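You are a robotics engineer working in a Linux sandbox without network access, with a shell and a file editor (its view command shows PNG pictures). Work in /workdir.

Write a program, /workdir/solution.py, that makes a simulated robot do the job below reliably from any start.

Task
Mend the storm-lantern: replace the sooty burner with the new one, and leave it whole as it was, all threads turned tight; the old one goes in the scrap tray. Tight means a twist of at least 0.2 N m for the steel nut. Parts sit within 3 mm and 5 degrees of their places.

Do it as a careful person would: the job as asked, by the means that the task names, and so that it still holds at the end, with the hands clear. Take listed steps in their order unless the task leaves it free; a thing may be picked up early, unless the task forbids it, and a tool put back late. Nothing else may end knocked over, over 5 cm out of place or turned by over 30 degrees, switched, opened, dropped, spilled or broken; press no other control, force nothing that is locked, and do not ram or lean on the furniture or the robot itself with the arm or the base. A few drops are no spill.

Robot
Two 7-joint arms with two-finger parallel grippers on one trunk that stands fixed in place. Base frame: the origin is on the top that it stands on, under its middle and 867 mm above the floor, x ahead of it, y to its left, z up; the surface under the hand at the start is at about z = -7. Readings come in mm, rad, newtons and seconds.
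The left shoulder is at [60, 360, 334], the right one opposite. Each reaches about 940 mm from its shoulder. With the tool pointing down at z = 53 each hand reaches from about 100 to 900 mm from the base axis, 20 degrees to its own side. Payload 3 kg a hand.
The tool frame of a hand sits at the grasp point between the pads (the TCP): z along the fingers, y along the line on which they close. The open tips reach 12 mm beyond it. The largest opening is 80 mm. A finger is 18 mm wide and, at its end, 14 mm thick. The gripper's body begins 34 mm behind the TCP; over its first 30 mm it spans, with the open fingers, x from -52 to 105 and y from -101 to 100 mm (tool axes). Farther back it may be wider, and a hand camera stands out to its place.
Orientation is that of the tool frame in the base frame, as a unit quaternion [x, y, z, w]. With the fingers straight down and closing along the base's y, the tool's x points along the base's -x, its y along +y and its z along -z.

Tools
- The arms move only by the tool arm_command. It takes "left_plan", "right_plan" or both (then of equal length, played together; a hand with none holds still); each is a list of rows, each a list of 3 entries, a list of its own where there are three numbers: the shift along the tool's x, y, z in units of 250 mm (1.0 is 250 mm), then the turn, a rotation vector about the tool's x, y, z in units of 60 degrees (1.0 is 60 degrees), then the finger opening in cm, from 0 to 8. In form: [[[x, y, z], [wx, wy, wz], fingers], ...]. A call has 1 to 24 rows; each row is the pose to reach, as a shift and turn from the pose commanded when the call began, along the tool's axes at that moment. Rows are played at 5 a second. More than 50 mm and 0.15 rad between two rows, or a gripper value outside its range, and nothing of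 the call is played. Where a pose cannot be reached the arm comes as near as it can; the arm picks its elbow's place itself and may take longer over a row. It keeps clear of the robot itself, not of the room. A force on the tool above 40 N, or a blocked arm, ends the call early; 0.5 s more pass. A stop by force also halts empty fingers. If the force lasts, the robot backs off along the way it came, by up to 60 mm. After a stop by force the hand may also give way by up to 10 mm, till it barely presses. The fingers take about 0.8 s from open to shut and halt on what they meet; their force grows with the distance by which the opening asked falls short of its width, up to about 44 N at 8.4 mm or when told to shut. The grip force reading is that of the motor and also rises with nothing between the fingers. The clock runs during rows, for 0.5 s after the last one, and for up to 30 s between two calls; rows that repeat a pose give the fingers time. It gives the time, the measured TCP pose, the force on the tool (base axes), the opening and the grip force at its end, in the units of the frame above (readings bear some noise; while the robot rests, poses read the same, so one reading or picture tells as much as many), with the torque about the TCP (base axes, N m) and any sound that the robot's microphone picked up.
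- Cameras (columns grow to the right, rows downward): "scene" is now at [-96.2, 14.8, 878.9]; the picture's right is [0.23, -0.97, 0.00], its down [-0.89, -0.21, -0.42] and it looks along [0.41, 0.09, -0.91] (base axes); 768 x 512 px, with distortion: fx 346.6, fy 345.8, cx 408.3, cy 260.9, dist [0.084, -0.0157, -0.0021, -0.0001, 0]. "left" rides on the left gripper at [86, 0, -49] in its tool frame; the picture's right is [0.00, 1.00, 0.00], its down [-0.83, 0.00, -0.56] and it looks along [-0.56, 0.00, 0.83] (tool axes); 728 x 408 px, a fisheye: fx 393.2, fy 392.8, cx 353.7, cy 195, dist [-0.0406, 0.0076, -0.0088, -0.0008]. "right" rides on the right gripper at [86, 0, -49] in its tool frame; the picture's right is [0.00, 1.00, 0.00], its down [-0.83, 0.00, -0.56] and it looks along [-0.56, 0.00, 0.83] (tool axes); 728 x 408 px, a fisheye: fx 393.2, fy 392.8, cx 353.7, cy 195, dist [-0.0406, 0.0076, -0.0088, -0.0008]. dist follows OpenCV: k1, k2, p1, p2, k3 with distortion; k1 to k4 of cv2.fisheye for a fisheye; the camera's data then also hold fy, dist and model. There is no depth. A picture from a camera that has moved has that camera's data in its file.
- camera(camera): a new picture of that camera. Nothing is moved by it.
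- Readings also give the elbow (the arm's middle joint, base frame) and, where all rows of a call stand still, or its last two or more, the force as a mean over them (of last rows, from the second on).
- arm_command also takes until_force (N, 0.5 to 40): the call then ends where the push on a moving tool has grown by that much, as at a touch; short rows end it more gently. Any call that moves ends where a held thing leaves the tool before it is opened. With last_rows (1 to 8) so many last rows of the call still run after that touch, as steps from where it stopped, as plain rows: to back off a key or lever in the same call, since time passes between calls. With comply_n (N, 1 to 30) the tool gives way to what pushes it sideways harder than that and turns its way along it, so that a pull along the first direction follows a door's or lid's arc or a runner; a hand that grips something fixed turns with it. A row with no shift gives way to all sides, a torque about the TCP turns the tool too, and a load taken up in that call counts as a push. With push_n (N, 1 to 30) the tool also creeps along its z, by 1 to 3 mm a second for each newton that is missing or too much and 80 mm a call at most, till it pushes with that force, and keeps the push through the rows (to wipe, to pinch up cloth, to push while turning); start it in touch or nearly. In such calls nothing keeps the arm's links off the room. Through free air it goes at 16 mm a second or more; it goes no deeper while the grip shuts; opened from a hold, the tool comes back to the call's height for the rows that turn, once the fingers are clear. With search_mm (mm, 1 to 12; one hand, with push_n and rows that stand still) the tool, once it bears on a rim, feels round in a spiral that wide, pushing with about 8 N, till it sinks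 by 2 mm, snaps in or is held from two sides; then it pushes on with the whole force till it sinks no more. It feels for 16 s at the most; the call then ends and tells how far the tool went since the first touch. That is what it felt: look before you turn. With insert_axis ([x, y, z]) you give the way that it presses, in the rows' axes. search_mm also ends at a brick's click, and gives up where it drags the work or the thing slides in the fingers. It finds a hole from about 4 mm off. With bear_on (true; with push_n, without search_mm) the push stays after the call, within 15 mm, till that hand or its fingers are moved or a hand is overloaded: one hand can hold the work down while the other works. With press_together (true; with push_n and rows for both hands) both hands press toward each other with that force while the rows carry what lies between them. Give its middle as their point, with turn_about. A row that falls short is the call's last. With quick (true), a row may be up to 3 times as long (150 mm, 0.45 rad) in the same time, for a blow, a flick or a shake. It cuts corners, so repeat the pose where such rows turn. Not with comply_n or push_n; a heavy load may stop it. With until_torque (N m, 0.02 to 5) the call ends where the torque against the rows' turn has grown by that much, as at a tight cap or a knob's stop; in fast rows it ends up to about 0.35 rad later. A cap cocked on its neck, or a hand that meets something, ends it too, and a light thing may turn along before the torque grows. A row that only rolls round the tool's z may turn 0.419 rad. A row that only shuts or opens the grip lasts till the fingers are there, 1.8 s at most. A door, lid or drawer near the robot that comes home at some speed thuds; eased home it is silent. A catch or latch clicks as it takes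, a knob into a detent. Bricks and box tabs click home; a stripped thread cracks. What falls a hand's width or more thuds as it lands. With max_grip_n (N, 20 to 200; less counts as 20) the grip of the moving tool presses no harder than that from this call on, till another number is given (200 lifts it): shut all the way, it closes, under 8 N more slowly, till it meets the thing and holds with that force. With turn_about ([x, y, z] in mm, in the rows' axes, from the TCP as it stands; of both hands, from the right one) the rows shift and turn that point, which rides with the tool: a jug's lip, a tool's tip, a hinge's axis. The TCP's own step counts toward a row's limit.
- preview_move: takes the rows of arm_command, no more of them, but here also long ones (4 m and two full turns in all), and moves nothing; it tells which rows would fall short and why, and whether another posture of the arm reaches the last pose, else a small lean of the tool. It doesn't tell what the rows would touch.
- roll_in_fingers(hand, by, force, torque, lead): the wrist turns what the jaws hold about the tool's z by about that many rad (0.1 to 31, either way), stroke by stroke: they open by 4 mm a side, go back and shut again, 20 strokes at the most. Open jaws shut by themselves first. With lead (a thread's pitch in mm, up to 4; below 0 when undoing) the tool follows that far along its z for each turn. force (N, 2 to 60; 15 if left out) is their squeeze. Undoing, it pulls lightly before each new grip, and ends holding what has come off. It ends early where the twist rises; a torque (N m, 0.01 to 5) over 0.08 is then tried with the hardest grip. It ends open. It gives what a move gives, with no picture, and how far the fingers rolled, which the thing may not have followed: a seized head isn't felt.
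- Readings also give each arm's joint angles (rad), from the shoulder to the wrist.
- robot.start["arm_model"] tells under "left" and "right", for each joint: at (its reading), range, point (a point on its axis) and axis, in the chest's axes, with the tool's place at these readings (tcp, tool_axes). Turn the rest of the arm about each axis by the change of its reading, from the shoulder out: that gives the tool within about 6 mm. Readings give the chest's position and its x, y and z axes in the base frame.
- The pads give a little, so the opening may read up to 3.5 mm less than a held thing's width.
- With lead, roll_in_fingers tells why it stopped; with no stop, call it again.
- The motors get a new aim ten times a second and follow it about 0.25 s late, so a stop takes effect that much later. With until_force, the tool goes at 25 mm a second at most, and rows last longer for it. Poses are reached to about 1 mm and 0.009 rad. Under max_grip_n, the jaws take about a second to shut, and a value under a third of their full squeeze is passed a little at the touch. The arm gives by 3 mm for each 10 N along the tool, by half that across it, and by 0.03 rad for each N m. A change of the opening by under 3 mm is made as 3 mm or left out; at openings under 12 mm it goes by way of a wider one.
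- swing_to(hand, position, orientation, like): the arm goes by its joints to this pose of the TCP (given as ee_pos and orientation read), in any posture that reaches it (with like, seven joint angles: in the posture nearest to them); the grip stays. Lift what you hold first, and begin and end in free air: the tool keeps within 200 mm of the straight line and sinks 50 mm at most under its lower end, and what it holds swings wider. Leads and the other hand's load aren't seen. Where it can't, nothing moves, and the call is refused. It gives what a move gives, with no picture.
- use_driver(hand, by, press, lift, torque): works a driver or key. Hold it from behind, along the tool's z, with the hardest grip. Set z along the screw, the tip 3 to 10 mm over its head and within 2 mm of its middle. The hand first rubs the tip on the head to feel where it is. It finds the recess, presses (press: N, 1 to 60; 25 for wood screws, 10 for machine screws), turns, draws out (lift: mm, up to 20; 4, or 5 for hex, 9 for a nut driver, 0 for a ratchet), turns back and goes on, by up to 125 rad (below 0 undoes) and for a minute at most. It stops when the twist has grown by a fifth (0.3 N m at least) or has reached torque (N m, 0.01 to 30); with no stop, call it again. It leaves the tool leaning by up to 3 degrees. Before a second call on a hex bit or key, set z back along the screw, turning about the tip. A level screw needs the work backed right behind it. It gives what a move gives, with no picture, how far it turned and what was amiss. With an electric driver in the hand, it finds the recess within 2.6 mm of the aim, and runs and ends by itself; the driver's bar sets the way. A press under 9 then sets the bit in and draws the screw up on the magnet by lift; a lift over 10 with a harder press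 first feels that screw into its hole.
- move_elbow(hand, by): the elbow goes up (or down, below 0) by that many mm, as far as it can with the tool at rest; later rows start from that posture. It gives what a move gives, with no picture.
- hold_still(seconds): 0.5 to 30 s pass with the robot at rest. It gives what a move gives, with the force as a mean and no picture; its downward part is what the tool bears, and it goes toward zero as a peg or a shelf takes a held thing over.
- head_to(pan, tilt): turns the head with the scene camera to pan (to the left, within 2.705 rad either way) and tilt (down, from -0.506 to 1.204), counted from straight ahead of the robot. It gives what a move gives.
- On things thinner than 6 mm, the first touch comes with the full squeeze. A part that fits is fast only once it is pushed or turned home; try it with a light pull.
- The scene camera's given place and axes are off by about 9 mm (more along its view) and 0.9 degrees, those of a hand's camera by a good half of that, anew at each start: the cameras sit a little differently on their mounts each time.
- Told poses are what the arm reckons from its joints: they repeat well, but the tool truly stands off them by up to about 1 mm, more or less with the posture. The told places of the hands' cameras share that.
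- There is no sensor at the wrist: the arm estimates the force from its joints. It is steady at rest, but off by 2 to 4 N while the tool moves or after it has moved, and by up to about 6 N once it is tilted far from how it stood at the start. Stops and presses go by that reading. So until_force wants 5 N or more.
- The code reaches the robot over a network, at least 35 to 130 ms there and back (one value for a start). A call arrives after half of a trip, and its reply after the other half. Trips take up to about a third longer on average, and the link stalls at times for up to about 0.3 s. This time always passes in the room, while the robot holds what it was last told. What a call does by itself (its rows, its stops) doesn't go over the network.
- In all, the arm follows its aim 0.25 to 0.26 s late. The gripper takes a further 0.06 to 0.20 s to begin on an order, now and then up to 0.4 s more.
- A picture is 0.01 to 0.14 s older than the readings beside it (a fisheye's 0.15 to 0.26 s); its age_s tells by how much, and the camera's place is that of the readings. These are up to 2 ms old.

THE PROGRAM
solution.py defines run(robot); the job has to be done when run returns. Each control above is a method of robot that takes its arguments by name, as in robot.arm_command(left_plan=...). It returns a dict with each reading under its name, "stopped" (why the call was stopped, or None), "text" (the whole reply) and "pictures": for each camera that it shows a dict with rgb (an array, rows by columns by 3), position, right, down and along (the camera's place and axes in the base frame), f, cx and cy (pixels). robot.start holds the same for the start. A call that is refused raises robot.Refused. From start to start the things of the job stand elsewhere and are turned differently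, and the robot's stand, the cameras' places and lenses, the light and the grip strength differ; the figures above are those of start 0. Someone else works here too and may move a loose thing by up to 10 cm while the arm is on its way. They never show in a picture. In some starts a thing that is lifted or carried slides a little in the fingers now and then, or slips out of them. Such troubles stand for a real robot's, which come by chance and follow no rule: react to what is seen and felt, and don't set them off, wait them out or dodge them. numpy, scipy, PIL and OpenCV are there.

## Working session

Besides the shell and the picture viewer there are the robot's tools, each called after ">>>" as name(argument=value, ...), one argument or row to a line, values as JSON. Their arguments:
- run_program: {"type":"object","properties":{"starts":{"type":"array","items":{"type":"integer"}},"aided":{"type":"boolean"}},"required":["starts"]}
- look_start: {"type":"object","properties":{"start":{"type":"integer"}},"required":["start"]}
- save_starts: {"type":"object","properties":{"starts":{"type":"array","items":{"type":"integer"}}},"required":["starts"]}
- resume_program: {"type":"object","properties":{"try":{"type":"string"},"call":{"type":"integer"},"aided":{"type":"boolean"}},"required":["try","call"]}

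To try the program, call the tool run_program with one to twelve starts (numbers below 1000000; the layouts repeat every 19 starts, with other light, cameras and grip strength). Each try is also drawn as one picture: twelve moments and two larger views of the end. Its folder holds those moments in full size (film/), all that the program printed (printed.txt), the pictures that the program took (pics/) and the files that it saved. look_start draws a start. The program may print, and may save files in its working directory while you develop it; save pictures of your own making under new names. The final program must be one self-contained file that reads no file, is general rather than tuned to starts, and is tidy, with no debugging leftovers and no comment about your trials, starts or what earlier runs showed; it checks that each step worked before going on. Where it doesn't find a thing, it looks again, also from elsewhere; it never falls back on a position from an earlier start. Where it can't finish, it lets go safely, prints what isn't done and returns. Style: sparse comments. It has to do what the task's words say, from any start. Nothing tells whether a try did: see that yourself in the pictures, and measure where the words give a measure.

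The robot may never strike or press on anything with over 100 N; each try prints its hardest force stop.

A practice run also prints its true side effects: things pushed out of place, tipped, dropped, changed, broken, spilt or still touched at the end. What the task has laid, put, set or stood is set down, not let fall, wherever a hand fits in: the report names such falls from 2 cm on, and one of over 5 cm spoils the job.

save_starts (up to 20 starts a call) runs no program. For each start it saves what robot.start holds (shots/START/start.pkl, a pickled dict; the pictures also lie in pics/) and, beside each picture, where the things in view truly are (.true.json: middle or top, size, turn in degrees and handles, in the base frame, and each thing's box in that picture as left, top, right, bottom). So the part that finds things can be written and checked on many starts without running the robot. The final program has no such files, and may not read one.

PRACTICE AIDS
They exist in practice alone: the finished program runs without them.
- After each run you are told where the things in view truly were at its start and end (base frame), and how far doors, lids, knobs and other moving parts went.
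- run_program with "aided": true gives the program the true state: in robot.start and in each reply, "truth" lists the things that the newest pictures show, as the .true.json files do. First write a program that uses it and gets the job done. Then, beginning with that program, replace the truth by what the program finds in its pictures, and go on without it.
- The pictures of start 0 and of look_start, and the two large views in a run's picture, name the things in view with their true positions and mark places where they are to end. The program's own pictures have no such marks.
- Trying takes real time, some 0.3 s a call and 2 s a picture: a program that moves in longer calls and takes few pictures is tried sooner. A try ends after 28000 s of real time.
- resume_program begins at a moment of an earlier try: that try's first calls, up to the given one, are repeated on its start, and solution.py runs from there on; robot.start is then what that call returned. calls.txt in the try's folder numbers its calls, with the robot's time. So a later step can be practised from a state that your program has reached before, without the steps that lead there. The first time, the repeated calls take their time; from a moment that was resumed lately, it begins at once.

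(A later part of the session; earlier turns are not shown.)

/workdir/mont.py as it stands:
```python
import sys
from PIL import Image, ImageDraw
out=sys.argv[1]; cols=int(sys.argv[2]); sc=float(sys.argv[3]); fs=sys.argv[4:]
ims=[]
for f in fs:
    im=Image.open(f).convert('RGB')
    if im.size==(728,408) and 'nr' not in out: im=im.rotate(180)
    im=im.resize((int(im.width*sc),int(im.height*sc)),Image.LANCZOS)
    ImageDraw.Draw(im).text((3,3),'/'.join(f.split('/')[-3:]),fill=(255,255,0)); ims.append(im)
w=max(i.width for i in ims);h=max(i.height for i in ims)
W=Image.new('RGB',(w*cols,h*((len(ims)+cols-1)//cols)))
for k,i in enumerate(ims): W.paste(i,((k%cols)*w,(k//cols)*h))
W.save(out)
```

>>> run_program(
  starts=[1],
  aided=true,
)

```text
start 1: the program ran to its end; ended at 213 s after 138 calls; force stops 0; side effects: none; picture: runs/005_start1/film.png
truly, at the start (base frame, mm): red lantern tank middle [248.0, -30.0, 99.0], turned -102.0 degrees; new burner middle [302.0, 185.0, 29.0], turned -39.0 degrees; glass chimney middle [248.0, -30.0, 110.0], turned -102.0 degrees; red lantern hood middle [248.0, -30.0, 179.0], turned -102.0 degrees; steel nut middle [259.0, 24.0, 179.0], turned -102.0 degrees; steel nut middle [237.0, -84.0, 179.0], turned -102.0 degrees; sooty burner middle [248.0, -30.0, 68.0], turned -102.0 degrees; scrap top [240.0, -207.0, 10.0], turned -110.0 degrees; filter tap middle [615.0, -541.0, 185.0], turned to 0.0 degrees (shut 0.0, open 90.0); nut cracker lever middle [660.0, 17.0, 204.0], turned to -75.0 degrees (shut -75.0, open 4.0); soda maker head middle [746.0, -306.0, 323.0], turned to 80.0 degrees (shut 0.0, open 80.0); pressing cup middle [647.0, 287.0, 199.0], slid to 82.0 (shut 0.0, open 82.0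); filter top middle [754.0, -526.0, 347.0], turned -84.0 degrees; mug middle [472.0, -463.0, 43.0], turned -64.0 degrees; soda bottle middle [569.0, -204.0, 97.0], turned -84.0 degrees; gas button middle [801.0, -300.0, 332.0], slid to -0.0 (shut 0.0, open 5.0)
truly, at the end (base frame, mm): red lantern tank middle [247.0, -31.0, 99.0], turned -102.0 degrees; new burner middle [302.0, 186.0, 29.0], turned -39.0 degrees; glass chimney middle [248.0, -30.0, 110.0], turned -102.0 degrees; red lantern hood middle [247.0, -31.0, 179.0], turned -102.0 degrees; steel nut middle [259.0, 23.0, 179.0], turned -102.0 degrees; steel nut middle [236.0, -84.0, 185.0], turned -118.0 degrees; sooty burner middle [247.0, -31.0, 68.0], turned -102.0 degrees; scrap top [240.0, -207.0, 10.0], turned -110.0 degrees; lantern work board middle [247.0, -82.0, 2.0], turned -90.0 degrees; scrap tray middle [240.0, -207.0, 17.0], turned -110.0 degrees; burner stand middle [282.0, 118.0, 14.0], turned -90.0 degrees; nut cracker lever middle [660.0, 17.0, 204.0], turned to -75.0 degrees (shut -75.0, open 4.0); pressing cup middle [647.0, 287.0, 199.0], slid to 82.0 (shut 0.0, open 82.0); soda bottle middle [569.0, -204.0, 97.0], turned -84.0 degrees; pecan middle [571.0, -78.0, 8.0], turned -4.0 degrees; pecan middle [576.0, -133.0, 8.0], turned -4.0 degrees
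truly, parts that move: filter tap turns from 0 (shut) to 90 (open) degrees: 0 at the start, 0 to 0 on the way, 0 at the end; nut cracker lever turns from -75 (shut) to 4 (open) degrees: -75 at the start, -75 to -75 on the way, -75 at the end; soda maker head turns from 0 (shut) to 80 (open) degrees: 80 at the start, 80 to 80 on the way, 80 at the end; pressing cup slides from 0 (shut) to 82 (open) mm: 82 at the start, 82 to 82 on the way, 82 at the end; gas button slides from 0 (shut) to 5 (open) mm: -0 at the start, -0 to -0 on the way, -0 at the end
 f [-0.9  0.4 -2.6] tq [ 0.04  0.04 -0.02] stop None
     T n tank [247.0, -31.0, 99.0] y-102 t0 | el nut [259.0, 23.0, 179.0] y-102 t0 | el nut [236.0, -84.0, 188.0] y62 t0
     T n tank [247.0, -31.0, 99.0] y-102 t0 | el nut [259.0, 23.0, 179.0] y-102 t0 | el nut [236.0, -85.0, 185.0] y62 t0
turned 15 right t 204.0 p [236.4 -83.8 194.4] err [-0.2  0.  -0.6] rerr [ 0.23 -0.11  0.08] yaw -102.0 w 25.6 gf 24.5 f [ 0.6 -0.4 -2.8] tq [-0.06  0.08 -0.08] stop None
     T n tank [247.0, -31.0, 99.0] y-102 t0 | el nut [259.0, 23.0, 179.0] y-102 t0 | el nut [236.0, -84.0, 185.0] y-118 t0
lift right t 205.8 p [236.5 -83.8 197.9] err [-0.1  0.  -0.1] rerr [ 0.14 -0.18 -0.24] yaw -102.3 w 25.6 gf 25.0 f [ 1.3  0.3 -3.1] tq [ 0.03  0.2  -0.1 ] stop None
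     T n tank [247.0, -31.0, 99.0] y-102 t0 | el nut [259.0, 23.0, 179.0] y-102 t0 | el nut [236.0, -84.0, 189.0] y-118 t0
     T n tank [247.0, -31.0, 99.0] y-102 t0 | el nut [259.0, 23.0, 179.0] y-102 t0 | el nut [236.0, -84.0, 185.0] y-118 t0
```

```bash
cd /workdir; D=$(ls -d runs/* | tail -1); cut -c1-260 $D/printed.txt | sed -e 's/rerr \[[^]]*\]//' -e 's/el nut \[[^]]*\] y-10. t0 |//' -e 's/stop None//'; python3 mont.py v/a.png 3 0.7 $(ls $D/pics/*_right.png | sed -n 2,10p)
```

```text
mv right t 2.6 p [235.7 -83.9 237. ] err [-0.9 -0.1  0. ]  yaw 78.1 w 40.0 gf 0.0 f [ 0.3 -0.4 -0.8] tq [ 0.08  0.19 -0.06] 
mv right t 5.2 p [236.5 -83.7 187.5] err [-0.1  0.1  0.5]  yaw 78.1 w 40.0 gf 0.1 f [1.6 1.2 0.8] tq [-0.05  0.25  0.05] 
turned 0 right t 9.2 p [236.7 -83.3 187.4] err [ 0.1  0.5 -0.1]  yaw -101.9 w 25.9 gf 24.5 f [ 0.1  0.7 -0.3] tq [0.06 0.07 0.  ] 
     T n tank [248.0, -31.0, 99.0] y-102 t0 |  el nut [237.0, -84.0, 180.0] y63 t0
lift right t 11.0 p [236.6 -83.4 187.6] err [ 0.   0.4 -2.9]  yaw -102.1 w 25.9 gf 24.5 f [  1.2   1.6 -10.1] tq [ 0.02  0.11 -0.02] 
     T n tank [248.0, -31.0, 99.0] y-102 t0 |  el nut [236.0, -84.0, 180.0] y63 t0
     T n tank [248.0, -31.0, 99.0] y-102 t0 |  el nut [236.0, -85.0, 180.0] y63 t0
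turned 1 right t 22.0 p [236.3 -84.5 188.1] err [-0.3 -0.7  0.1]  yaw -101.8 w 25.6 gf 24.2 f [ 0.6 -4.6  1. ] tq [ 0.06 -0.06 -0.04] 
     T n tank [248.0, -31.0, 99.0] y-102 t0 |  el nut [236.0, -85.0, 180.0] y-117 t0
lift right t 23.8 p [236.1 -84.  188.5] err [-0.5 -0.2 -2.5]  yaw -102.1 w 25.6 gf 24.7 f [ 0.2  0.1 -7.8] tq [ 0.    0.01 -0.01] 
     T n tank [248.0, -31.0, 99.0] y-102 t0 |  el nut [236.0, -84.0, 180.0] y-117 t0
     T n tank [248.0, -31.0, 99.0] y-102 t0 |  el nut [237.0, -85.0, 180.0] y-117 t0
turned 2 right t 35.4 p [236.4 -84.6 188.6] err [-0.2 -0.8  0.1]  yaw -101.6 w 25.9 gf 24.7 f [ 2.1 -3.9  0.2] tq [-0.01  0.26 -0.06] 
     T n tank [248.0, -31.0, 99.0] y-102 t0 |  el nut [236.0, -85.0, 181.0] y63 t0
lift right t 37.2 p [236.2 -83.6 189.3] err [-0.4  0.2 -2.2]  yaw -102.0 w 25.9 gf 24.4 f [ 1.   0.4 -8.3] tq [-0.08  0.34  0.  ] 
     T n tank [248.0, -30.0, 99.0] y-102 t0 |  el nut [236.0, -84.0, 181.0] y63 t0
     T n tank [248.0, -31.0, 99.0] y-102 t0 |  el nut [237.0, -85.0, 181.0] y63 t0
turned 3 right t 48.0 p [236.9 -84.4 188.8] err [ 0.3 -0.6 -0.2]  yaw -101.9 w 25.9 gf 25.0 f [ 1.5 -3.7  1.3] tq [ 0.04  0.09 -0.09] 
     T n tank [248.0, -31.0, 99.0] y-102 t0 |  el nut [237.0, -85.0, 181.0] y-117 t0
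lift right t 49.8 p [236.4 -84.  189.2] err [-0.2 -0.2 -2.8]  yaw -102.0 w 25.9 gf 24.5 f [ 1.2  2.1 -9.6] tq [-0.02  0.11 -0.08] 
     T n tank [248.0, -31.0, 99.0] y-102 t0 |  el nut [236.0, -84.0, 181.0] y-117 t0
     T n tank [248.0, -31.0, 99.0] y-102 t0 |  el nut [236.0, -85.0, 181.0] y-117 t0
turned 4 right t 60.5 p [236.3 -84.4 189.9] err [-0.3 -0.6  0.4]  yaw -101.9 w 25.6 gf 22.9 f [ 1.2 -3.8 -0.1] tq [0.02 0.08 0.03] 
     T n tank [248.0, -31.0, 99.0] y-102 t0 |  el nut [236.0, -85.0, 182.0] y63 t0
lift right t 62.3 p [236.6 -84.1 190.2] err [ 0.  -0.3 -2.3]  yaw -102.0 w 25.6 gf 23.4 f [  0.6   1.2 -10.8] tq [-0.08  0.14  0.11] 
     T n tank [248.0, -31.0, 99.0] y-102 t0 |  el nut [237.0, -85.0, 182.0] y63 t0
     T n tank [248.0, -31.0, 99.0] y-102 t0 |  el nut [237.0, -85.0, 182.0] y63 t0
turned 5 right t 74.0 p [236.5 -84.6 190.1] err [-0.1 -0.8  0.1]  yaw -101.8 w 25.6 gf 23.9 f [ 1.  -3.2  0.7] tq [0.06 0.13 0.04] 
     T n tank [248.0, -31.0, 99.0] y-102 t0 |  el nut [237.0, -85.0, 182.0] y-117 t0
lift right t 75.8 p [236.1 -83.5 190.9] err [-0.5  0.3 -2.1]  yaw -102.1 w 25.6 gf 24.3 f [ 0.4  1.2 -8.2] tq [-0.09  0.12 -0.08] 
     T n tank [248.0, -30.0, 99.0] y-102 t0 |  el nut [236.0, -84.0, 183.0] y-117 t0
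     T n tank [248.0, -31.0, 99.0] y-102 t0 |  el nut [236.0, -85.0, 182.0] y-117 t0
turned 6 right t 86.8 p [236.6 -85.2 190.7] err [ 0.  -1.4  0.2]  yaw -101.9 w 25.6 gf 24.0 f [ 1.2 -4.8 -0.2] tq [ 0.09  0.16 -0.06] 
     T n tank [248.0, -31.0, 99.0] y-102 t0 |  el nut [237.0, -85.0, 183.0] y63 t0
lift right t 88.6 p [236.4 -84.  191.5] err [-0.2 -0.2 -2. ]  yaw -102.0 w 25.6 gf 24.0 f [ 0.3 -0.3 -9.1] tq [-0.02  0.16 -0.06] 
     T n tank [248.0, -31.0, 99.0] y-102 t0 |  el nut [237.0, -84.0, 183.0] y63 t0
     T n tank [248.0, -31.0, 99.0] y-102 t0 |  el nut [236.0, -85.0, 183.0] y63 t0
turned 7 right t 100.0 p [236.3 -84.5 190.9] err [-0.3 -0.7 -0.1]  yaw -101.8 w 25.9 gf 24.9 f [ 2.3 -4.   1.1] tq [0.03 0.15 0.02] 
     T n tank [248.0, -31.0, 99.0] y-102 t0 |  el nut [236.0, -85.0, 183.0] y-117 t0
lift right t 101.8 p [236.4 -83.4 191.5] err [-0.2  0.4 -2.5]  yaw -102.2 w 25.9 gf 24.7 f [ 0.4  0.4 -7.7] tq [-0.16  0.07  0.01] 
     T n tank [248.0, -31.0, 99.0] y-102 t0 |  el nut [236.0, -84.0, 184.0] y-117 t0
     T n tank [247.0, -31.0, 99.0] y-102 t0 |  el nut [236.0, -85.0, 183.0] y-117 t0
turned 8 right t 112.7 p [236.5 -84.8 192.1] err [-0.1 -1.   0.6]  yaw -101.9 w 25.6 gf 24.0 f [-0.9 -5.7  1.8] tq [-0.22 -0.07 -0.08] 
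     T n tank [248.0, -31.0, 99.0] y-102 t0 |  el nut [237.0, -85.0, 184.0] y63 t0
lift right t 114.5 p [236.4 -84.3 192.4] err [-0.2 -0.5 -2.1]  yaw -102.0 w 25.6 gf 24.5 f [-0.5  0.8 -9. ] tq [-0.22 -0.03 -0.03] 
     T n tank [248.0, -31.0, 99.0] y-102 t0 |  el nut [236.0, -84.0, 184.0] y63 t0
     T n tank [248.0, -31.0, 99.0] y-102 t0 |  el nut [236.0, -85.0, 184.0] y63 t0
turned 9 right t 125.7 p [236.6 -85.1 192.3] err [ 0.  -1.3  0.3]  yaw -101.9 w 25.6 gf 23.8 f [-0.2 -5.3 -0.1] tq [ 0.03  0.02 -0.05] 
     T n tank [248.0, -31.0, 99.0] y-102 t0 |  el nut [237.0, -85.0, 184.0] y-117 t0
lift right t 127.5 p [236.4 -84.4 192.8] err [-0.2 -0.6 -2.2]  yaw -102.3 w 25.6 gf 23.5 f [-0.1 -0.5 -9.1] tq [-0.09  0.13 -0.07] 
     T n tank [248.0, -31.0, 99.0] y-102 t0 |  el nut [237.0, -84.0, 185.0] y-117 t0
     T n tank [248.0, -31.0, 99.0] y-102 t0 |  el nut [236.0, -85.0, 184.0] y-117 t0
turned 10 right t 138.9 p [236.8 -85.  192.9] err [ 0.2 -1.2  0.4]  yaw -101.8 w 25.6 gf 24.6 f [-1.1 -5.8  3.6] tq [-0.16  0.04  0.03] 
     T n tank [248.0, -31.0, 99.0] y-101 t0 |  el nut [237.0, -85.0, 185.0] y63 t0
lift right t 140.7 p [236.8 -84.1 193.5] err [ 0.2 -0.3 -2. ]  yaw -101.9 w 25.6 gf 23.9 f [-0.2  1.5 -7.7] tq [-0.12  0.02  0.11] 
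     T n tank [248.0, -31.0, 100.0] y-102 t0 |  el nut [237.0, -84.0, 185.0] y63 t0
     T n tank [248.0, -31.0, 99.0] y-102 t0 |  el nut [237.0, -85.0, 185.0] y63 t0
turned 11 right t 152.4 p [236.7 -84.9 193.5] err [ 0.1 -1.1  0.5]  yaw -101.9 w 25.6 gf 24.7 f [ 0.3 -7.2  1.6] tq [ 0.13  0.15 -0.09] 
     T n tank [248.0, -31.0, 99.0] y-101 t0 |  el nut [237.0, -85.0, 185.0] y-117 t0
lift right t 154.2 p [236.3 -84.2 194. ] err [-0.3 -0.4 -2. ]  yaw -102.3 w 25.6 gf 24.2 f [-0.5 -1.7 -6.8] tq [-0.05  0.11 -0.11] 
     T n tank [247.0, -31.0, 100.0] y-102 t0 |  el nut [236.0, -84.0, 186.0] y-117 t0
     T n tank [247.0, -31.0, 99.0] y-102 t0 |  el nut [236.0, -85.0, 185.0] y-117 t0
turned 12 right t 165.9 p [236.  -84.4 193.4] err [-0.6 -0.6 -0.1]  yaw -102.1 w 25.6 gf 24.2 f [ 1.3 -0.5 -1.1] tq [ 0.01  0.04 -0.02] 
     T n tank [247.0, -31.0, 99.0] y-102 t0 |  el nut [236.0, -84.0, 185.0] y63 t0
lift right t 167.7 p [236.2 -84.3 196.4] err [-0.4 -0.5 -0.1]  yaw -102.3 w 25.6 gf 24.2 f [ 0.4  0.7 -2.4] tq [-0.1  -0.04 -0.02] 
     T n tank [247.0, -31.0, 99.0] y-102 t0 |  el nut [236.0, -84.0, 188.0] y63 t0
     T n tank [247.0, -31.0, 99.0] y-102 t0 |  el nut [236.0, -84.0, 185.0] y63 t0
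turned 13 right t 178.6 p [236.5 -84.3 194. ] err [-0.1 -0.5  0. ]  yaw -102.1 w 25.6 gf 24.4 f [-0.4  0.4  0.2] tq [-0.12  0.14 -0.08] 
     T n tank [247.0, -31.0, 99.0] y-102 t0 |  el nut [236.0, -84.0, 185.0] y-118 t0
lift right t 180.3 p [236.4 -84.  197.2] err [-0.2 -0.2  0.2]  yaw -102.3 w 25.6 gf 24.6 f [ 0.   1.9 -1.9] tq [-0.19  0.08 -0.09] 
     T n tank [247.0, -31.0, 99.0] y-102 t0 |  el nut [236.0, -85.0, 188.0] y-118 t0
     T n tank [247.0, -31.0, 99.0] y-102 t0 |  el nut [236.0, -85.0, 185.0] y-118 t0
turned 14 right t 191.4 p [236.  -84.  194.2] err [-0.6 -0.2 -0.3]  yaw -102.2 w 25.6 gf 24.8 f [-0.1 -0.8  0. ] tq [0.14 0.1  0.01] 
     T n tank [247.0, -31.0, 99.0] y-102 t0 |  el nut [236.0, -84.0, 185.0] y62 t0
lift right t 193.2 p [236.2 -84.3 197.2] err [-0.4 -0.5 -0.3]  yaw -102.3 w 25.6 gf 24.5 f [-0.9  0.4 -2.6] tq [ 0.04  0.04 -0.02] 
     T n tank [247.0, -31.0, 99.0] y-102 t0 |  el nut [236.0, -84.0, 188.0] y62 t0
     T n tank [247.0, -31.0, 99.0] y-102 t0 |  el nut [236.0, -85.0, 185.0] y62 t0
turned 15 right t 204.0 p [236.4 -83.8 194.4] err [-0.2  0.  -0.6]  yaw -102.0 w 25.6 gf 24.5 f [ 0.6 -0.4 -2.8] tq [-0.06  0.08 -0.08] 
     T n tank [247.0, -31.0, 99.0] y-102 t0 |  el nut [236.0, -84.0, 185.0] y-118 t0
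lift right t 205.8 p [236.5 -83.8 197.9] err [-0.1  0.  -0.1]  yaw -102.3 w 25.6 gf 25.0 f [ 1.3  0.3 -3.1] tq [ 0.03  0.2  -0.1 ] 
     T n tank [247.0, -31.0, 99.0] y-102 t0 |  el nut [236.0, -84.0, 189.0] y-118 t0
     T n tank [247.0, -31.0, 99.0] y-102 t0 |  el nut [236.0, -84.0, 185.0] y-118 t0
                                                                                                                                                                                                                                                                    
```

>>> save_starts(
  starts=[19,20,21,22,23,24,25,26,27,28,29,30,31,32,33,34,35,36,37],
)

```text
shots/19: start.pkl, pics/000_scene.true.json, pics/000_right.true.json, pics/000_left.true.json
shots/20: start.pkl, pics/000_scene.true.json, pics/000_right.true.json, pics/000_left.true.json
shots/21: start.pkl, pics/000_scene.true.json, pics/000_right.true.json, pics/000_left.true.json
shots/22: start.pkl, pics/000_scene.true.json, pics/000_right.true.json, pics/000_left.true.json
shots/23: start.pkl, pics/000_scene.true.json, pics/000_right.true.json, pics/000_left.true.json
shots/24: start.pkl, pics/000_scene.true.json, pics/000_right.true.json, pics/000_left.true.json
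shots/25: start.pkl, pics/000_scene.true.json, pics/000_right.true.json, pics/000_left.true.json
shots/26: start.pkl, pics/000_scene.true.json, pics/000_right.true.json, pics/000_left.true.json
shots/27: start.pkl, pics/000_scene.true.json, pics/000_right.true.json, pics/000_left.true.json
shots/28: start.pkl, pics/000_scene.true.json, pics/000_right.true.json, pics/000_left.true.json
shots/29: start.pkl, pics/000_scene.true.json, pics/000_right.true.json, pics/000_left.true.json
shots/30: start.pkl, pics/000_scene.true.json, pics/000_right.true.json, pics/000_left.true.json
shots/31: start.pkl, pics/000_scene.true.json, pics/000_right.true.json, pics/000_left.true.json
shots/32: start.pkl, pics/000_scene.true.json, pics/000_right.true.json, pics/000_left.true.json
shots/33: start.pkl, pics/000_scene.true.json, pics/000_right.true.json, pics/000_left.true.json
shots/34: start.pkl, pics/000_scene.true.json, pics/000_right.true.json, pics/000_left.true.json
shots/35: start.pkl, pics/000_scene.true.json, pics/000_right.true.json, pics/000_left.true.json
shots/36: start.pkl, pics/000_scene.true.json, pics/000_right.true.json, pics/000_left.true.json
shots/37: start.pkl, pics/000_scene.true.json, pics/000_right.true.json, pics/000_left.true.json
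```

```bash
cd /workdir && python3 -c "
import json,pickle
for s in range(19):
  for k in (s,s+19):
    t={x['name']:x for x in json.load(open(f'shots/{k}/pics/000_scene.true.json'))['things']}
    d=pickle.load(open(f'shots/{k}/start.pkl','rb')); P=d['pictures']
    print(k,t['red lantern tank']['centre'],t['red lantern tank']['yaw'],t['new burner']['centre'],t['new burner']['tilt'],t['scrap']['top'],d['left_ee_pos'],P['scene']['f'],P['left']['f'],P['left']['cx'],P['right']['f'])
"
```

```text
0 [242.0, 142.0, 95.0] -102.0 [333.0, 411.0, 25.0] 0 [226.0, -105.0, 6.0] [464.6, 422.1, 445.7] 346.6 393.2 353.7 393.2
19 [242.0, 142.0, 95.0] -102.0 [333.0, 411.0, 25.0] 0 [226.0, -105.0, 6.0] [430.0, 482.7, 390.4] 368.9 393.2 353.7 393.2
1 [248.0, -30.0, 99.0] -102.0 [302.0, 185.0, 29.0] 0 [240.0, -207.0, 10.0] [561.8, 133.5, 450.5] 312.3 393.2 353.7 393.2
20 [248.0, -30.0, 98.0] -102.0 [302.0, 185.0, 28.0] 0 [240.0, -207.0, 9.0] [554.9, 82.7, 341.7] 282.4 393.2 353.7 393.2
2 [234.0, -166.0, 98.0] -130.0 [218.0, 16.0, 28.0] 0 [276.0, -361.0, 9.0] [524.4, -22.6, 375.8] 278.6 393.2 353.7 393.2
21 [234.0, -165.0, 96.0] -130.0 [218.0, 16.0, 26.0] 0 [276.0, -361.0, 7.0] [557.8, -100.3, 362.5] 307.0 393.2 353.7 393.2
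3 [273.0, 106.0, 94.0] -105.0 [243.0, 342.0, 24.0] 0 [289.0, -154.0, 5.0] [378.5, 351.6, 400.9] 316.3 393.2 353.7 393.2
22 [273.0, 106.0, 97.0] -105.0 [243.0, 343.0, 28.0] 0 [289.0, -153.0, 9.0] [497.6, 375.1, 356.9] 365.4 393.2 353.7 393.2
4 [224.0, 190.0, 98.0] -79.0 [189.0, 366.0, 28.0] 0 [214.0, 3.0, 9.0] [434.1, 537.9, 414.8] 343.8 393.2 353.7 393.2
23 [224.0, 190.0, 95.0] -79.0 [189.0, 366.0, 25.0] 0 [214.0, 3.0, 6.0] [356.1, 534.8, 434.6] 300.1 393.2 353.7 393.2
5 [258.0, 32.0, 100.0] -114.0 [182.0, 175.0, 30.0] 0 [296.0, -145.0, 11.0] [497.0, 224.4, 426.4] 284.3 393.2 353.7 393.2
24 [258.0, 32.0, 95.0] -114.0 [182.0, 175.0, 25.0] 0 [296.0, -145.0, 6.0] [466.8, 217.3, 415.1] 316.2 393.2 353.7 393.2
6 [292.0, -80.0, 99.0] -91.0 [214.0, 108.0, 29.0] 0 [363.0, -280.0, 10.0] [483.5, 39.4, 385.2] 299.2 393.2 353.7 393.2
25 [292.0, -80.0, 97.0] -91.0 [214.0, 108.0, 28.0] 0 [363.0, -280.0, 9.0] [485.0, -12.4, 445.8] 367.0 393.2 353.7 393.2
7 [225.0, -183.0, 97.0] -69.0 [169.0, -20.0, 27.0] 0 [275.0, -343.0, 8.0] [534.4, -48.3, 368.3] 309.4 393.2 353.7 393.2
26 [225.0, -183.0, 99.0] -69.0 [169.0, -20.0, 29.0] 0 [275.0, -343.0, 10.0] [483.9, -40.1, 432.8] 358.6 393.2 353.7 393.2
8 [276.0, 38.0, 99.0] -91.0 [171.0, 290.0, 29.0] 0 [331.0, -131.0, 10.0] [536.0, 256.7, 369.0] 334.3 393.2 353.7 393.2
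27 [276.0, 39.0, 93.0] -91.0 [171.0, 290.0, 23.0] 0 [331.0, -131.0, 4.0] [483.2, 251.9, 372.2] 384.8 393.2 353.7 393.2
9 [219.0, -134.0, 95.0] -65.0 [150.0, 46.0, 25.0] 0 [311.0, -290.0, 6.0] [476.8, -87.4, 398.1] 384.4 393.2 353.7 393.2
28 [244.0, -231.0, 101.0] -65.0 [175.0, -51.0, 31.0] 0 [336.0, -387.0, 12.0] [615.6, -31.7, 370.9] 344.7 393.2 353.7 393.2
10 [238.0, -118.0, 101.0] -83.0 [189.0, 36.0, 31.0] 0 [282.0, -346.0, 12.0] [520.5, -101.5, 437.1] 399.7 393.2 353.7 393.2
29 [238.0, -118.0, 100.0] -83.0 [189.0, 36.0, 30.0] 0 [282.0, -346.0, 11.0] [570.1, -19.3, 395.1] 378.7 393.2 353.7 393.2
11 [260.0, 55.0, 98.0] -79.0 [366.0, 315.0, 12.0] 121 [309.0, -89.0, 9.0] [466.4, 326.0, 427.4] 356.6 393.2 353.7 393.2
30 [260.0, 55.0, 101.0] -79.0 [367.0, 315.0, 16.0] 121 [309.0, -89.0, 12.0] [577.8, 390.1, 417.3] 305.3 393.2 353.7 393.2
12 [237.0, -95.0, 98.0] -56.0 [188.0, 38.0, 28.0] 0 [289.0, -254.0, 9.0] [484.2, -28.7, 374.5] 377.9 393.2 353.7 393.2
31 [237.0, -95.0, 100.0] -56.0 [188.0, 38.0, 31.0] 0 [289.0, -254.0, 12.0] [529.7, -6.8, 416.8] 323.3 393.2 353.7 393.2
13 [226.0, -2.0, 99.0] -88.0 [170.0, 165.0, 30.0] 0 [270.0, -246.0, 11.0] [515.1, 123.4, 399.8] 352.1 393.2 353.7 393.2
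32 [226.0, -2.0, 98.0] -88.0 [170.0, 165.0, 28.0] 0 [270.0, -246.0, 9.0] [547.8, 173.8, 443.7] 390.7 393.2 353.7 393.2
14 [243.0, -84.0, 96.0] -82.0 [266.0, 148.0, 26.0] 0 [256.0, -256.0, 7.0] [484.2, -32.1, 441.8] 285.3 393.2 353.7 393.2
33 [243.0, -84.0, 100.0] -82.0 [266.0, 148.0, 30.0] 0 [256.0, -256.0, 11.0] [483.4, 42.5, 406.6] 308.8 393.2 353.7 393.2
15 [230.0, 151.0, 93.0] -105.0 [366.0, 363.0, 7.0] 121 [270.0, -164.0, 4.0] [411.5, 531.4, 364.3] 398.6 393.2 353.7 393.2
34 [230.0, 151.0, 97.0] -105.0 [366.0, 363.0, 11.0] 121 [270.0, -164.0, 8.0] [401.4, 490.5, 382.8] 305.0 393.2 353.7 393.2
16 [293.0, 372.0, 100.0] -96.0 [438.0, 532.0, 21.0] 0 [302.0, 125.0, 11.0] [404.7, 426.3, 378.1] 306.6 393.2 353.7 393.2
35 [293.0, 372.0, 96.0] -96.0 [438.0, 532.0, 17.0] 0 [302.0, 125.0, 7.0] [377.4, 555.7, 429.3] 376.3 393.2 353.7 393.2
17 [250.0, 7.0, 97.0] -67.0 [220.0, 317.0, 27.0] 0 [323.0, -217.0, 8.0] [579.5, 129.9, 372.0] 358.6 393.2 353.7 393.2
36 [250.0, 7.0, 92.0] -67.0 [220.0, 317.0, 22.0] 0 [323.0, -217.0, 3.0] [500.7, 195.2, 344.0] 281.0 393.2 353.7 393.2
18 [249.0, 109.0, 101.0] -90.0 [279.0, 414.0, 31.0] 0 [273.0, -91.0, 12.0] [493.5, 486.4, 363.3] 283.7 393.2 353.7 393.2
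37 [249.0, 109.0, 97.0] -90.0 [279.0, 414.0, 27.0] 0 [273.0, -91.0, 8.0] [441.0, 408.3, 393.6] 292.0 393.2 353.7 393.2
```

```bash
cd /workdir && cat > dev/lib1.py <<'E'
import numpy as np, cv2, pickle, time
from scipy.spatial.transform import Rotation as Rot
np.set_printoptions(precision=2, suppress=True, linewidth=200)
CAM = np.array([86., 0, -49]); LOOK = np.array([-0.562, 0, 0.827]); UP = np.array([0, 0, 1.])
LOG = []
def down(yaw, pitch=0):
    return Rot.from_euler('z', yaw, degrees=True) * Rot.from_quat([0, 1, 0, 0]) * Rot.from_euler('y', pitch, degrees=True)
class Arm:
    def __init__(s, robot, side):
        s.r, s.side = robot, side
        s.take(robot.start); s.cy = 0; s.cpitch = 0; s.sync(); s.g = 80 if s.width > 70 else s.width
        s.q_ = []
    def take(s, rep):
        s.rep = rep
        s.p = np.array(rep[s.side + '_ee_pos']); s.R = Rot.from_quat(rep[s.side + '_orientation'])
        s.width = rep[s.side + '_grip_width']; s.f = np.array(rep[s.side + '_wrist_force']); s.t = np.array(rep[s.side + '_ft_torque'])
        s.q = np.array(rep[s.side + '_joint angles'])
        return rep
    def sync(s):
        s.bp, s.bR = s.p.copy(), s.R
        s.cp = s.p.copy(); s.cy = s.yaw()
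    def yaw(s):
        y = s.R.apply([0,1,0]); a = np.degrees(np.arctan2(-y[0], y[1])); return s.cy + (a - s.cy + 180) % 360 - 180
    def show(s, tag=''):
        skip=('clock','left_','right_','chest','head ','left joints','right joints','stopped')
        print(tag, s.side[0], 't', s.rep['clock'], 'p', s.p, 'err', s.p - s.cp, 'yaw %.1f/%.1f'%(s.yaw(), s.cy), 'q7', s.q[6], 'w', s.width, 'gf', s.rep[s.side+'_finger_force'], 'f', s.f, 'tz', s.t[2], s.rep['stopped'] or '', [l for l in s.rep['text'].split('\n') if not l.startswith(skip)] or '')
    def to(s, p=None, yaw=None, pitch=None, step=45., rstep=8.4):
        p = s.cp if p is None else np.array(p, float); yaw = s.cy if yaw is None else yaw; pitch = s.cpitch if pitch is None else pitch
        n = int(max(1, np.ceil(np.linalg.norm(p - s.cp) / step), np.ceil(np.hypot(yaw - s.cy, pitch - s.cpitch) / rstep)))
        for i in range(1, n + 1):
            u = i / n
            s.q_.append((s.cp + (p - s.cp) * u, down(s.cy + (yaw - s.cy) * u, s.cpitch + (pitch - s.cpitch) * u), s.g))
        s.cp, s.cy, s.cpitch = p, yaw, pitch
        return s
    def by(s, d, **k): return s.to(s.cp + d, **k)
    def grip(s, g): s.g = g; return s.to()
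    def wait(s, n=1):
        for _ in range(n): s.to()
        return s
    def go(s, tag=None, **kw):
        poses, s.q_ = s.q_, []
        while poses:
            ch, poses = poses[:24], poses[24:]
            rows = [[(s.bR.inv().apply(a - s.bp) / 250).tolist(), ((s.bR.inv() * b).as_rotvec() / (np.pi / 3)).tolist(), g / 10] for a, b, g in ch]
            t0 = time.time(); c0 = s.rep['clock']
            rep = s.take(s.r.arm_command(**{s.side + '_plan': rows}, **kw))
            LOG.append(dict(kind='call', tag=tag, n=len(rows), real=time.time() - t0, sim=rep['clock'] - c0, rep={k: v for k, v in rep.items() if k != 'pictures'}))
            if rep['stopped']:
                s.show('STOP %s' % tag); s.sync(); return rep
            s.bp, s.bR = ch[-1][:2]
        if tag: s.show(tag)
        return rep
    def look(s, tag, target, yaw, dist, pitch=0):
        s.to(np.array(target) - down(yaw, pitch).apply(CAM + LOOK * dist), yaw, pitch).wait().go()
        return s.pic(tag)
    def pic(s, tag, cam=None):
        cam = cam or s.side
        t0 = time.time()
        rep = s.r.camera(camera=cam)
        LOG.append(dict(kind='pic', tag=tag, cam=cam, pic=rep['pictures'][cam], p=s.p, quat=s.R.as_quat(), width=s.width, truth=rep.get('truth'), q=s.q, real=time.time() - t0))
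        return rep['pictures'][cam]
    def T(s, name, near=None):
        ts = [t for t in s.rep['truth'] if t['name'] == name]
        if near is not None: ts.sort(key=lambda t: np.linalg.norm(np.array(t['centre']) - near))
        return np.array(ts[0].get('centre', ts[0].get('top')), float), ts[0]['yaw']
    def brief(s, *names):
        print('     T', ' | '.join('%s %s y%d t%d' % (t['name'][-6:], np.array(t.get('centre'), int), t.get('yaw'), t.get('tilt')) for t in s.rep['truth'] if any(n in t['name'] for n in names)))
def run(robot):
    try:
        main(robot)
    finally:
        pickle.dump(LOG, open('log.pkl', 'wb'))
        print(' ' * 1500)
E
cat > dev/e3.py <<'E'
def window(R, n, ly):
    az = np.degrees(np.arctan2(n[1] + 360, n[0] - 60))
    ys = [y for y in np.arange(az - 112, az + 202) if abs((y - ly + 90) % 180 - 90) <= 48]
    return ys[0], ys[-1]
def main(robot):
    L, R = Arm(robot, 'left'), Arm(robot, 'right')
    c, ly = R.T('red lantern tank'); z0 = c[2] - 92.7; c[2] = z0; ly += 180
    zt = z0 - 9
    u = np.array([np.cos(np.radians(ly)), np.sin(np.radians(ly)), 0])
    L.to([400, 520, 420]).go()
    R.pic('scene', 'scene')
    for y in (-20, 60, 140, 220):
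        R.look('cal', c + UP * 160, y, 220)
    parks = [np.array([395, c[1] + 110, zt]), np.array([395, c[1] + 40, zt])]
    for i, sg in enumerate((1, -1)):
        n, _ = R.T('steel nut', c + sg * 55 * u); n[2] = z0 + 181
        lo, hi = window(R, n, ly); print('window', lo, hi)
        R.to(n + UP * 50, lo).grip(36).to(n + UP * 27).wait().go(); R.pic('overnut')
        done = 0
        while done < 2230:
            d = min(hi - lo, 2231 - done)
            R.to(n + UP * done / 360, step=15).wait().grip(10); done += d
            R.to(n + UP * done / 360, lo + d, rstep=23.9).go('undo', max_grip_n=30); R.brief('steel nut', 'tank')
            if done < 2230: R.grip(36).to(n + UP * 29).to(yaw=lo, rstep=23.9).go()
        R.by(UP * 3, step=1.5).wait(2).go('pull')
        R.by(UP * 20, step=3).wait().go('off'); R.pic('nutoff'); R.brief('steel nut', 'tank')
        R.by(UP * 20).to(yaw=0, rstep=23.9).wait().go(); R.pic('nutheld')
        R.to([*parks[i][:2], R.cp[2]]).to(parks[i] + UP * 22).wait().go(); R.pic('nutheld')
        R.to(parks[i] + UP * 15, step=3).wait(2).go('set'); R.grip(40).wait().go(); R.brief('steel nut'); R.pic('nutset')
        R.by(UP * 40).wait().go(); R.pic('nutset'); R.to([*R.cp[:2], z0 + 240]).go()
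    h, hy = R.T('red lantern hood'); hy += 180; h[2] = z0 + 168
    R.grip(80).to(h + UP * 50, hy).wait().go(); R.pic('overhood')
    R.to(h, step=15).wait().grip(40).wait().go('hoodgrip'); R.pic('hoodgrip'); R.brief('hood', 'tank')
    R.by(UP * 36, step=5).wait().go('hoodup'); R.pic('hoodheld'); R.brief('hood', 'tank', 'glass')
    hp = np.array([400, c[1] - 90, zt])
    R.by(UP * 15).to([*hp[:2], R.cp[2]], 90).to(hp + UP * 24).to(hp + UP * 16, step=3).wait(2).go('hoodset'); R.pic('hoodheld')
    R.grip(80).by(UP * 60).wait().go(); R.pic('hoodset'); R.brief('hood')
    R.to([*R.cp[:2], z0 + 240])
    R.look('chimney', c + UP * 140, 0, 190); R.look('chimney', c + UP * 140, ly, 190)
    g, _ = R.T('glass chimney'); g[2] = z0 + 150
    R.to(g + UP * 60).to(g, step=15).wait().grip(30).wait().go('glassgrip', max_grip_n=20); R.pic('glassgrip')
    R.by(UP * 12, step=4).wait().go('glassup'); R.pic('glassheld')
    gp = np.array([410, c[1] - 230, zt])
    R.by(UP * 135, step=30).wait().go(); R.pic('glassheld'); R.brief('glass', 'tank', 'sooty')
    R.to([*gp[:2], R.cp[2]], 90).to(gp + UP * 109).to(gp + UP * 100.5, step=3).wait(2).go('glassset'); R.pic('glassheld')
    R.grip(80).by(UP * 40).wait().go(); R.pic('glassset'); R.brief('glass')
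    R.look('glassset', gp + UP * 80, 60, 190)
    R.to([*R.cp[:2], z0 + 240])
    R.look('open', c + UP * 100, 0, 240); R.look('open', c + UP * 100, ly - 33, 240)
    b, _ = R.T('sooty burner'); b[2] = z0 + 71
    R.to(b + UP * 130).grip(48).to(b + UP * 50, step=20).wait().go('down'); R.pic('overburner')
    R.to(b, step=5).wait().go('down', until_force=8); R.pic('atburner')
    R.grip(10).wait().go('bgrip'); R.pic('sootyheld'); R.brief('sooty', 'tank')
    R.by(UP * 3, step=1.5).wait(2).go('pull'); R.brief('sooty', 'tank')
    R.by(UP * 20, step=4).wait().go('up', until_force=8); R.pic('sootyheld'); R.brief('sooty', 'tank')
    R.to(b + UP * 170, step=30).wait().go(); R.pic('sootyheld')
    t, ty = R.T('scrap')
    R.to([*t[:2], R.cp[2]], ty + 90).to(t + UP * 42).to(t + UP * 31.5, step=3).wait(2).go('scrapset'); R.pic('sootyheld')
    R.grip(50).by(UP * 50).wait().go(); R.pic('scrap'); R.brief('sooty')
    R.to([*R.cp[:2], z0 + 240]).to(b + UP * 170, ly - 33).to(b + UP * 50, step=30).wait().go(); R.pic('socket')
    nb, _ = R.T('new burner'); nb[2] = z0 + 32
    R.to(b + UP * 170).to([*nb[:2], R.cp[2]], -30).go()
    R.look('new', nb, -30, 150); R.look('new', nb - UP * 10, -60, 140, -25)
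    R.to(nb + UP * 40, -60, 0).to(nb, step=15).wait().grip(10).wait().go('ngrip'); R.pic('newheld')
    R.to([*R.cp[:2], z0 + 240]).to(b + UP * 170, ly - 33).wait().go(); R.pic('newheld')
    R.to(b + UP * 15, step=30).wait().go(); R.pic('newheld'); R.brief('new b', 'tank')
    R.to(b - UP * 1, step=3).wait(2).go('bset', until_force=8); R.brief('new b', 'tank')
    R.grip(48).by(UP * 50, step=20).wait().go(); R.pic('newin'); R.brief('new b', 'tank')
    R.to(b + UP * 170, step=30).grip(80).to([*gp[:2], R.cp[2]], 90).to(gp + UP * 101).wait().grip(30).wait().go('glassgrip')
    R.to([*R.cp[:2], z0 + 297]).to(g + UP * 147, ly).to(g + UP * 12, step=30).wait().go(); R.pic('glassheld'); R.brief('glass', 'tank')
    R.to(g - UP, step=3).wait(2).go('glassin', until_force=8)
    R.grip(80).by(UP * 60, step=20).wait().go(); R.pic('glassin'); R.brief('glass', 'tank')
    R.to([*hp[:2], z0 + 220], 90).to(hp + UP * 16.5).wait().grip(40).wait().go('hoodgrip', max_grip_n=30)
    R.to([*R.cp[:2], z0 + 220]).to(h + UP * 52, hy).to(h + UP * 31).wait().go(); R.pic('hoodheld'); R.brief('hood', 'tank')
    R.to(h - UP, step=3).wait(2).go('hoodon', until_force=8)
    R.grip(80).by(UP * 60, step=20).wait().go(); R.pic('hoodon'); R.brief('hood', 'glass', 'tank')
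    for i, sg in enumerate((1, -1)):
        c1, y1 = R.T('red lantern tank')
        n = c1 + sg * 55 * u; n[2] = z0 + 181
        lo, hi = window(R, n, ly)
        R.to([*R.cp[:2], z0 + 230]).grip(44).to([*parks[i][:2], R.cp[2]], 0).to(parks[i] + UP * 30).to(parks[i] + UP * 15.5, step=8).wait().grip(10).wait().go('nutgrip')
        R.to([*R.cp[:2], z0 + 230]).to(n + UP * 49).to(yaw=hi, rstep=23.9).to(n + UP * 24).wait().go(); R.pic('nutover'); R.brief('steel nut', 'tank')
        R.to(n + UP * 5, step=2).wait(2).go('nuton', until_force=8); R.pic('nuton'); R.brief('steel nut', 'tank')
        done = 0
        while done < 2000:
            d = min(hi - lo, 2001 - done)
            if done: R.to(n + UP * (6 - done / 360), step=15).wait().grip(10)
            done += d
            R.to(n + UP * (5.5 - done / 360), hi - d, rstep=23.9).go('doup'); R.brief('steel nut', 'tank')
            R.grip(36).to(n + UP * 29).to(yaw=hi, rstep=23.9).go()
            if done < 700: R.pic('nutturn')
        R.to(n + UP * 0.5, step=15).wait().grip(10).wait(2).go('last')
        if i == 0:
            for k in range(1, 19):
                R.to(n, hi - 15 * k, rstep=5).wait(2).go('tight'); R.brief('steel nut', 'tank')
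                if abs(R.T('red lantern tank')[1] - y1) > 3: break
        else:
            R.to(n, lo, rstep=8).go('tight', until_torque=0.3); R.brief('steel nut', 'tank')
            R.wait(3).go('rest')
        R.grip(36).wait(3).go('open'); R.brief('steel nut', 'tank')
        c, ly = R.T('red lantern tank'); ly += 180
        u = np.array([np.cos(np.radians(ly)), np.sin(np.radians(ly)), 0])
        R.by(UP * 60).go(); R.pic('end')
E
cat dev/lib1.py dev/e3.py > solution.py
```

```text
(no output)
```

>>> run_program(
  starts=[1,14],
  aided=true,
)

```text
start 1: the program ran to its end; ended at 517 s after 224 calls; force stops 0; side effects: pl sooty was dropped, not set down; picture: runs/007_start1/film.png
truly, at the start (base frame, mm): red lantern tank middle [248.0, -30.0, 99.0], turned -102.0 degrees; new burner middle [302.0, 185.0, 29.0], turned -39.0 degrees; glass chimney middle [248.0, -30.0, 110.0], turned -102.0 degrees; red lantern hood middle [248.0, -30.0, 179.0], turned -102.0 degrees; steel nut middle [259.0, 24.0, 179.0], turned -102.0 degrees; steel nut middle [237.0, -84.0, 179.0], turned -102.0 degrees; sooty burner middle [248.0, -30.0, 68.0], turned -102.0 degrees; scrap top [240.0, -207.0, 10.0], turned -110.0 degrees; filter tap middle [615.0, -541.0, 185.0], turned to 0.0 degrees (shut 0.0, open 90.0); nut cracker lever middle [660.0, 17.0, 204.0], turned to -75.0 degrees (shut -75.0, open 4.0); soda maker head middle [746.0, -306.0, 323.0], turned to 80.0 degrees (shut 0.0, open 80.0); pressing cup middle [647.0, 287.0, 199.0], slid to 82.0 (shut 0.0, open 82.0); filter top middle [754.0, -526.0, 347.0], turned -84.0 degrees; mug middle [472.0, -463.0, 43.0], turned -64.0 degrees; soda bottle middle [569.0, -204.0,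 97.0], turned -84.0 degrees; gas button middle [801.0, -300.0, 332.0], slid to -0.0 (shut 0.0, open 5.0)
truly, at the end (base frame, mm): red lantern tank middle [248.0, -31.0, 99.0], turned -101.0 degrees; new burner middle [302.0, 186.0, 29.0], turned -39.0 degrees; glass chimney middle [409.0, -260.0, 52.0], turned -89.0 degrees; red lantern hood middle [399.0, -120.0, 19.0], turned -90.0 degrees; steel nut middle [395.0, 79.0, 5.0], turned 160.0 degrees; steel nut middle [395.0, 9.0, 5.0], turned -16.0 degrees; sooty burner middle [242.0, -207.0, 33.0], turned -166.0 degrees; scrap top [240.0, -207.0, 10.0], turned -110.0 degrees; coffee bean jar middle [418.0, 594.0, 47.0], turned -84.0 degrees; coffee caddy middle [298.0, 491.0, 40.0], turned -84.0 degrees; pressing cup middle [647.0, 287.0, 199.0], slid to 82.0 (shut 0.0, open 82.0); lantern work board middle [247.0, -82.0, 2.0], turned -90.0 degrees; scrap tray middle [240.0, -207.0, 17.0], turned -110.0 degrees; orange half middle [450.0, 364.0, 28.0], turned -84.0 degrees; orange half middle [389.0, 320.0, 28.0], turned -84.0 degrees
truly, parts that move: filter tap turns from 0 (shut) to 90 (open) degrees: 0 at the start, 0 to 0 on the way, 0 at the end; nut cracker lever turns from -75 (shut) to 4 (open) degrees: -75 at the start, -75 to -75 on the way, -75 at the end; soda maker head turns from 0 (shut) to 80 (open) degrees: 80 at the start, 80 to 80 on the way, 80 at the end; pressing cup slides from 0 (shut) to 82 (open) mm: 82 at the start, 82 to 82 on the way, 82 at the end; gas button slides from 0 (shut) to 5 (open) mm: -0 at the start, -0 to -0 on the way, -0 at the end
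] y160 t0 | el nut [395   9   5] y-16 t0
doup r t 497.0 p [239.1 -83.3 360.1] err [  1.59   1.69 172.86] yaw 134.8/135.2 q7 -1.204 w 10.6 gf 0.1 f [0.3 0.5 0. ] tz 0.05  
     T n tank [248 -31  99] y-101 t0 | el nut [395  79   5] y160 t0 | el nut [395   9   5] y-16 t0
last r t 502.4 p [239.1 -83.7 360.8] err [  1.59   1.29 173.  ] yaw 258.0/258.2 q7 -3.026 w 9.9 gf 0.0 f [ 0.7  0.9 -1.1] tz -0.07  
tight r t 513.3 p [239.2 -83.8 360.2] err [  1.69   1.19 172.9 ] yaw -55.3/-54.8 q7 1.672 w 9.9 gf 0.2 f [-0.3  0.1 -2.2] tz -0.08  
     T n tank [248 -31  99] y-101 t0 | el nut [395  79   5] y160 t0 | el nut [395   9   5] y-16 t0
rest r t 514.5 p [239.2 -83.8 360.2] err [  1.69   1.19 172.9 ] yaw -55.0/-54.8 q7 1.669 w 9.9 gf 0.2 f [-0.3  0.  -2.1] tz -0.07  
open r t 516.1 p [239.2 -83.8 360.2] err [  1.69   1.19 172.9 ] yaw -55.0/-54.8 q7 1.669 w 35.8 gf 0.0 f [-0.2  0.1 -2.1] tz -0.07  
     T n tank [248 -31  99] y-101 t0 | el nut [395  79   5] y160 t0 | el nut [395   9   5] y-16 t0

start 14: the program crashed; ended at 264 s after 134 calls; force stops 0; side effects: soda maker was pushed out of place; soda head was changed; soda head is still touched; pl sooty was dropped, not set down; picture: runs/007_start14/film.png
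truly, at the start (base frame, mm): red lantern tank middle [243.0, -84.0, 96.0], turned -82.0 degrees; new burner middle [266.0, 148.0, 26.0], turned -173.0 degrees; glass chimney middle [243.0, -84.0, 107.0], turned -82.0 degrees; red lantern hood middle [243.0, -84.0, 176.0], turned -82.0 degrees; steel nut middle [235.0, -30.0, 176.0], turned -82.0 degrees; steel nut middle [250.0, -139.0, 176.0], turned -82.0 degrees; sooty burner middle [243.0, -84.0, 65.0], turned -82.0 degrees; scrap top [256.0, -256.0, 7.0], turned -91.0 degrees; nut cracker lever middle [651.0, -53.0, 201.0], turned to -75.0 degrees (shut -75.0, open 4.0); filter tap middle [596.0, -610.0, 182.0], turned to 0.0 degrees (shut 0.0, open 90.0); soda maker head middle [731.0, -377.0, 320.0], turned to 80.0 degrees (shut 0.0, open 80.0); mug middle [454.0, -529.0, 40.0], turned -65.0 degrees; soda bottle middle [556.0, -272.0, 94.0], turned -85.0 degrees; filter top middle [735.0, -598.0, 344.0], turned -85.0 degrees; pressing cup middle [643.0, 217.0, 196.0], slid to 82.0 (shut 0.0, open 82.0); gas button middle [786.0, -373.0, 329.0], slid to -0.0 (shut 0.0, open 5.0)
truly, at the end (base frame, mm): red lantern tank middle [243.0, -85.0, 96.0], turned -82.0 degrees; new burner middle [266.0, 148.0, 26.0], turned -173.0 degrees; glass chimney middle [410.0, -314.0, 49.0], turned -90.0 degrees; red lantern hood middle [401.0, -175.0, 16.0], turned -90.0 degrees; steel nut middle [394.0, 26.0, 2.0], turned -2.0 degrees; steel nut middle [396.0, -44.0, 2.0], turned 12.0 degrees; sooty burner middle [256.0, -250.0, 30.0], turned -146.0 degrees; scrap top [256.0, -256.0, 7.0], turned -91.0 degrees; soda maker head middle [782.0, -375.0, 328.0], turned to 63.7 degrees (shut 0.0, open 80.0); soda maker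 middle [758.0, -378.0, 176.0], turned -83.0 degrees; soda bottle middle [556.0, -272.0, 94.0], turned -85.0 degrees; gas button middle [851.0, -366.0, 330.0], slid to -0.0 (shut 0.0, open 5.0); filter crock middle [712.0, -600.0, 214.0], turned -85.0 degrees; filter tap middle [596.0, -610.0, 182.0], turned to 0.0 degrees (shut 0.0, open 90.0); filter top middle [735.0, -598.0, 344.0], turned -85.0 degrees; filter stand middle [743.0, -597.0, 67.0], turned -85.0 degrees
truly, parts that move: nut cracker lever turns from -75 (shut) to 4 (open) degrees: -75 at the start, -75 to -75 on the way, -75 at the end; filter tap turns from 0 (shut) to 90 (open) degrees: 0 at the start, 0 to 0 on the way, 0 at the end; soda maker head turns from 0 (shut) to 80 (open) degrees: 80 at the start, 63.7 to 80 on the way, 63.7 at the end; pressing cup slides from 0 (shut) to 82 (open) mm: 82 at the start, 82 to 82 on the way, 82 at the end; gas button slides from 0 (shut) to 5 (open) mm: -0 at the start, -0 to -0 on the way, -0 at the end
                                                                                                                                                                                                                                                                                                                                                                                                                                                                                                                                                                                                                                                                                                                                                                                                                                                                                                                                                                                                                                                                                                                                                                                                                                                                                                                                                                                                                 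                                                                                                                              
Traceback (most recent call last):
  File "solution.py", line 70, in run
    main(robot)
    ~~~~^^^^^^^
  File "solution.py", line 143, in main
    R.to([*R.cp[:2], z0 + 297]).to(g + UP * 147, ly).to(g + UP * 12, step=30).wait().go(); R.pic('glassheld'); R.brief('glass', 'tank')
    ~~~~~~~~~~~~~~~~~~~~~~~~~~~~~~~~~~~~~~~~~~~~~~~~~~~~~~~~~~~~~~~~~~~~~~~~~~~~~~~~~~~^^
  File "solution.py", line 46, in go
    rep = s.take(s.r.arm_command(**{s.side + '_plan': rows}, **kw))
                 ~~~~~~~~~~~~~~~^^^^^^^^^^^^^^^^^^^^^^^^^^^^^^^^^^
Refused: row 1 steps farther than a row can; nothing moved
```

```bash
cd /workdir; ls runs; ls -la runs/006*
```

```text
002_start1
003_start1
004_start1
005_start1
007_start1
007_start14ls: cannot access 'runs/006*': No such file or directory
```

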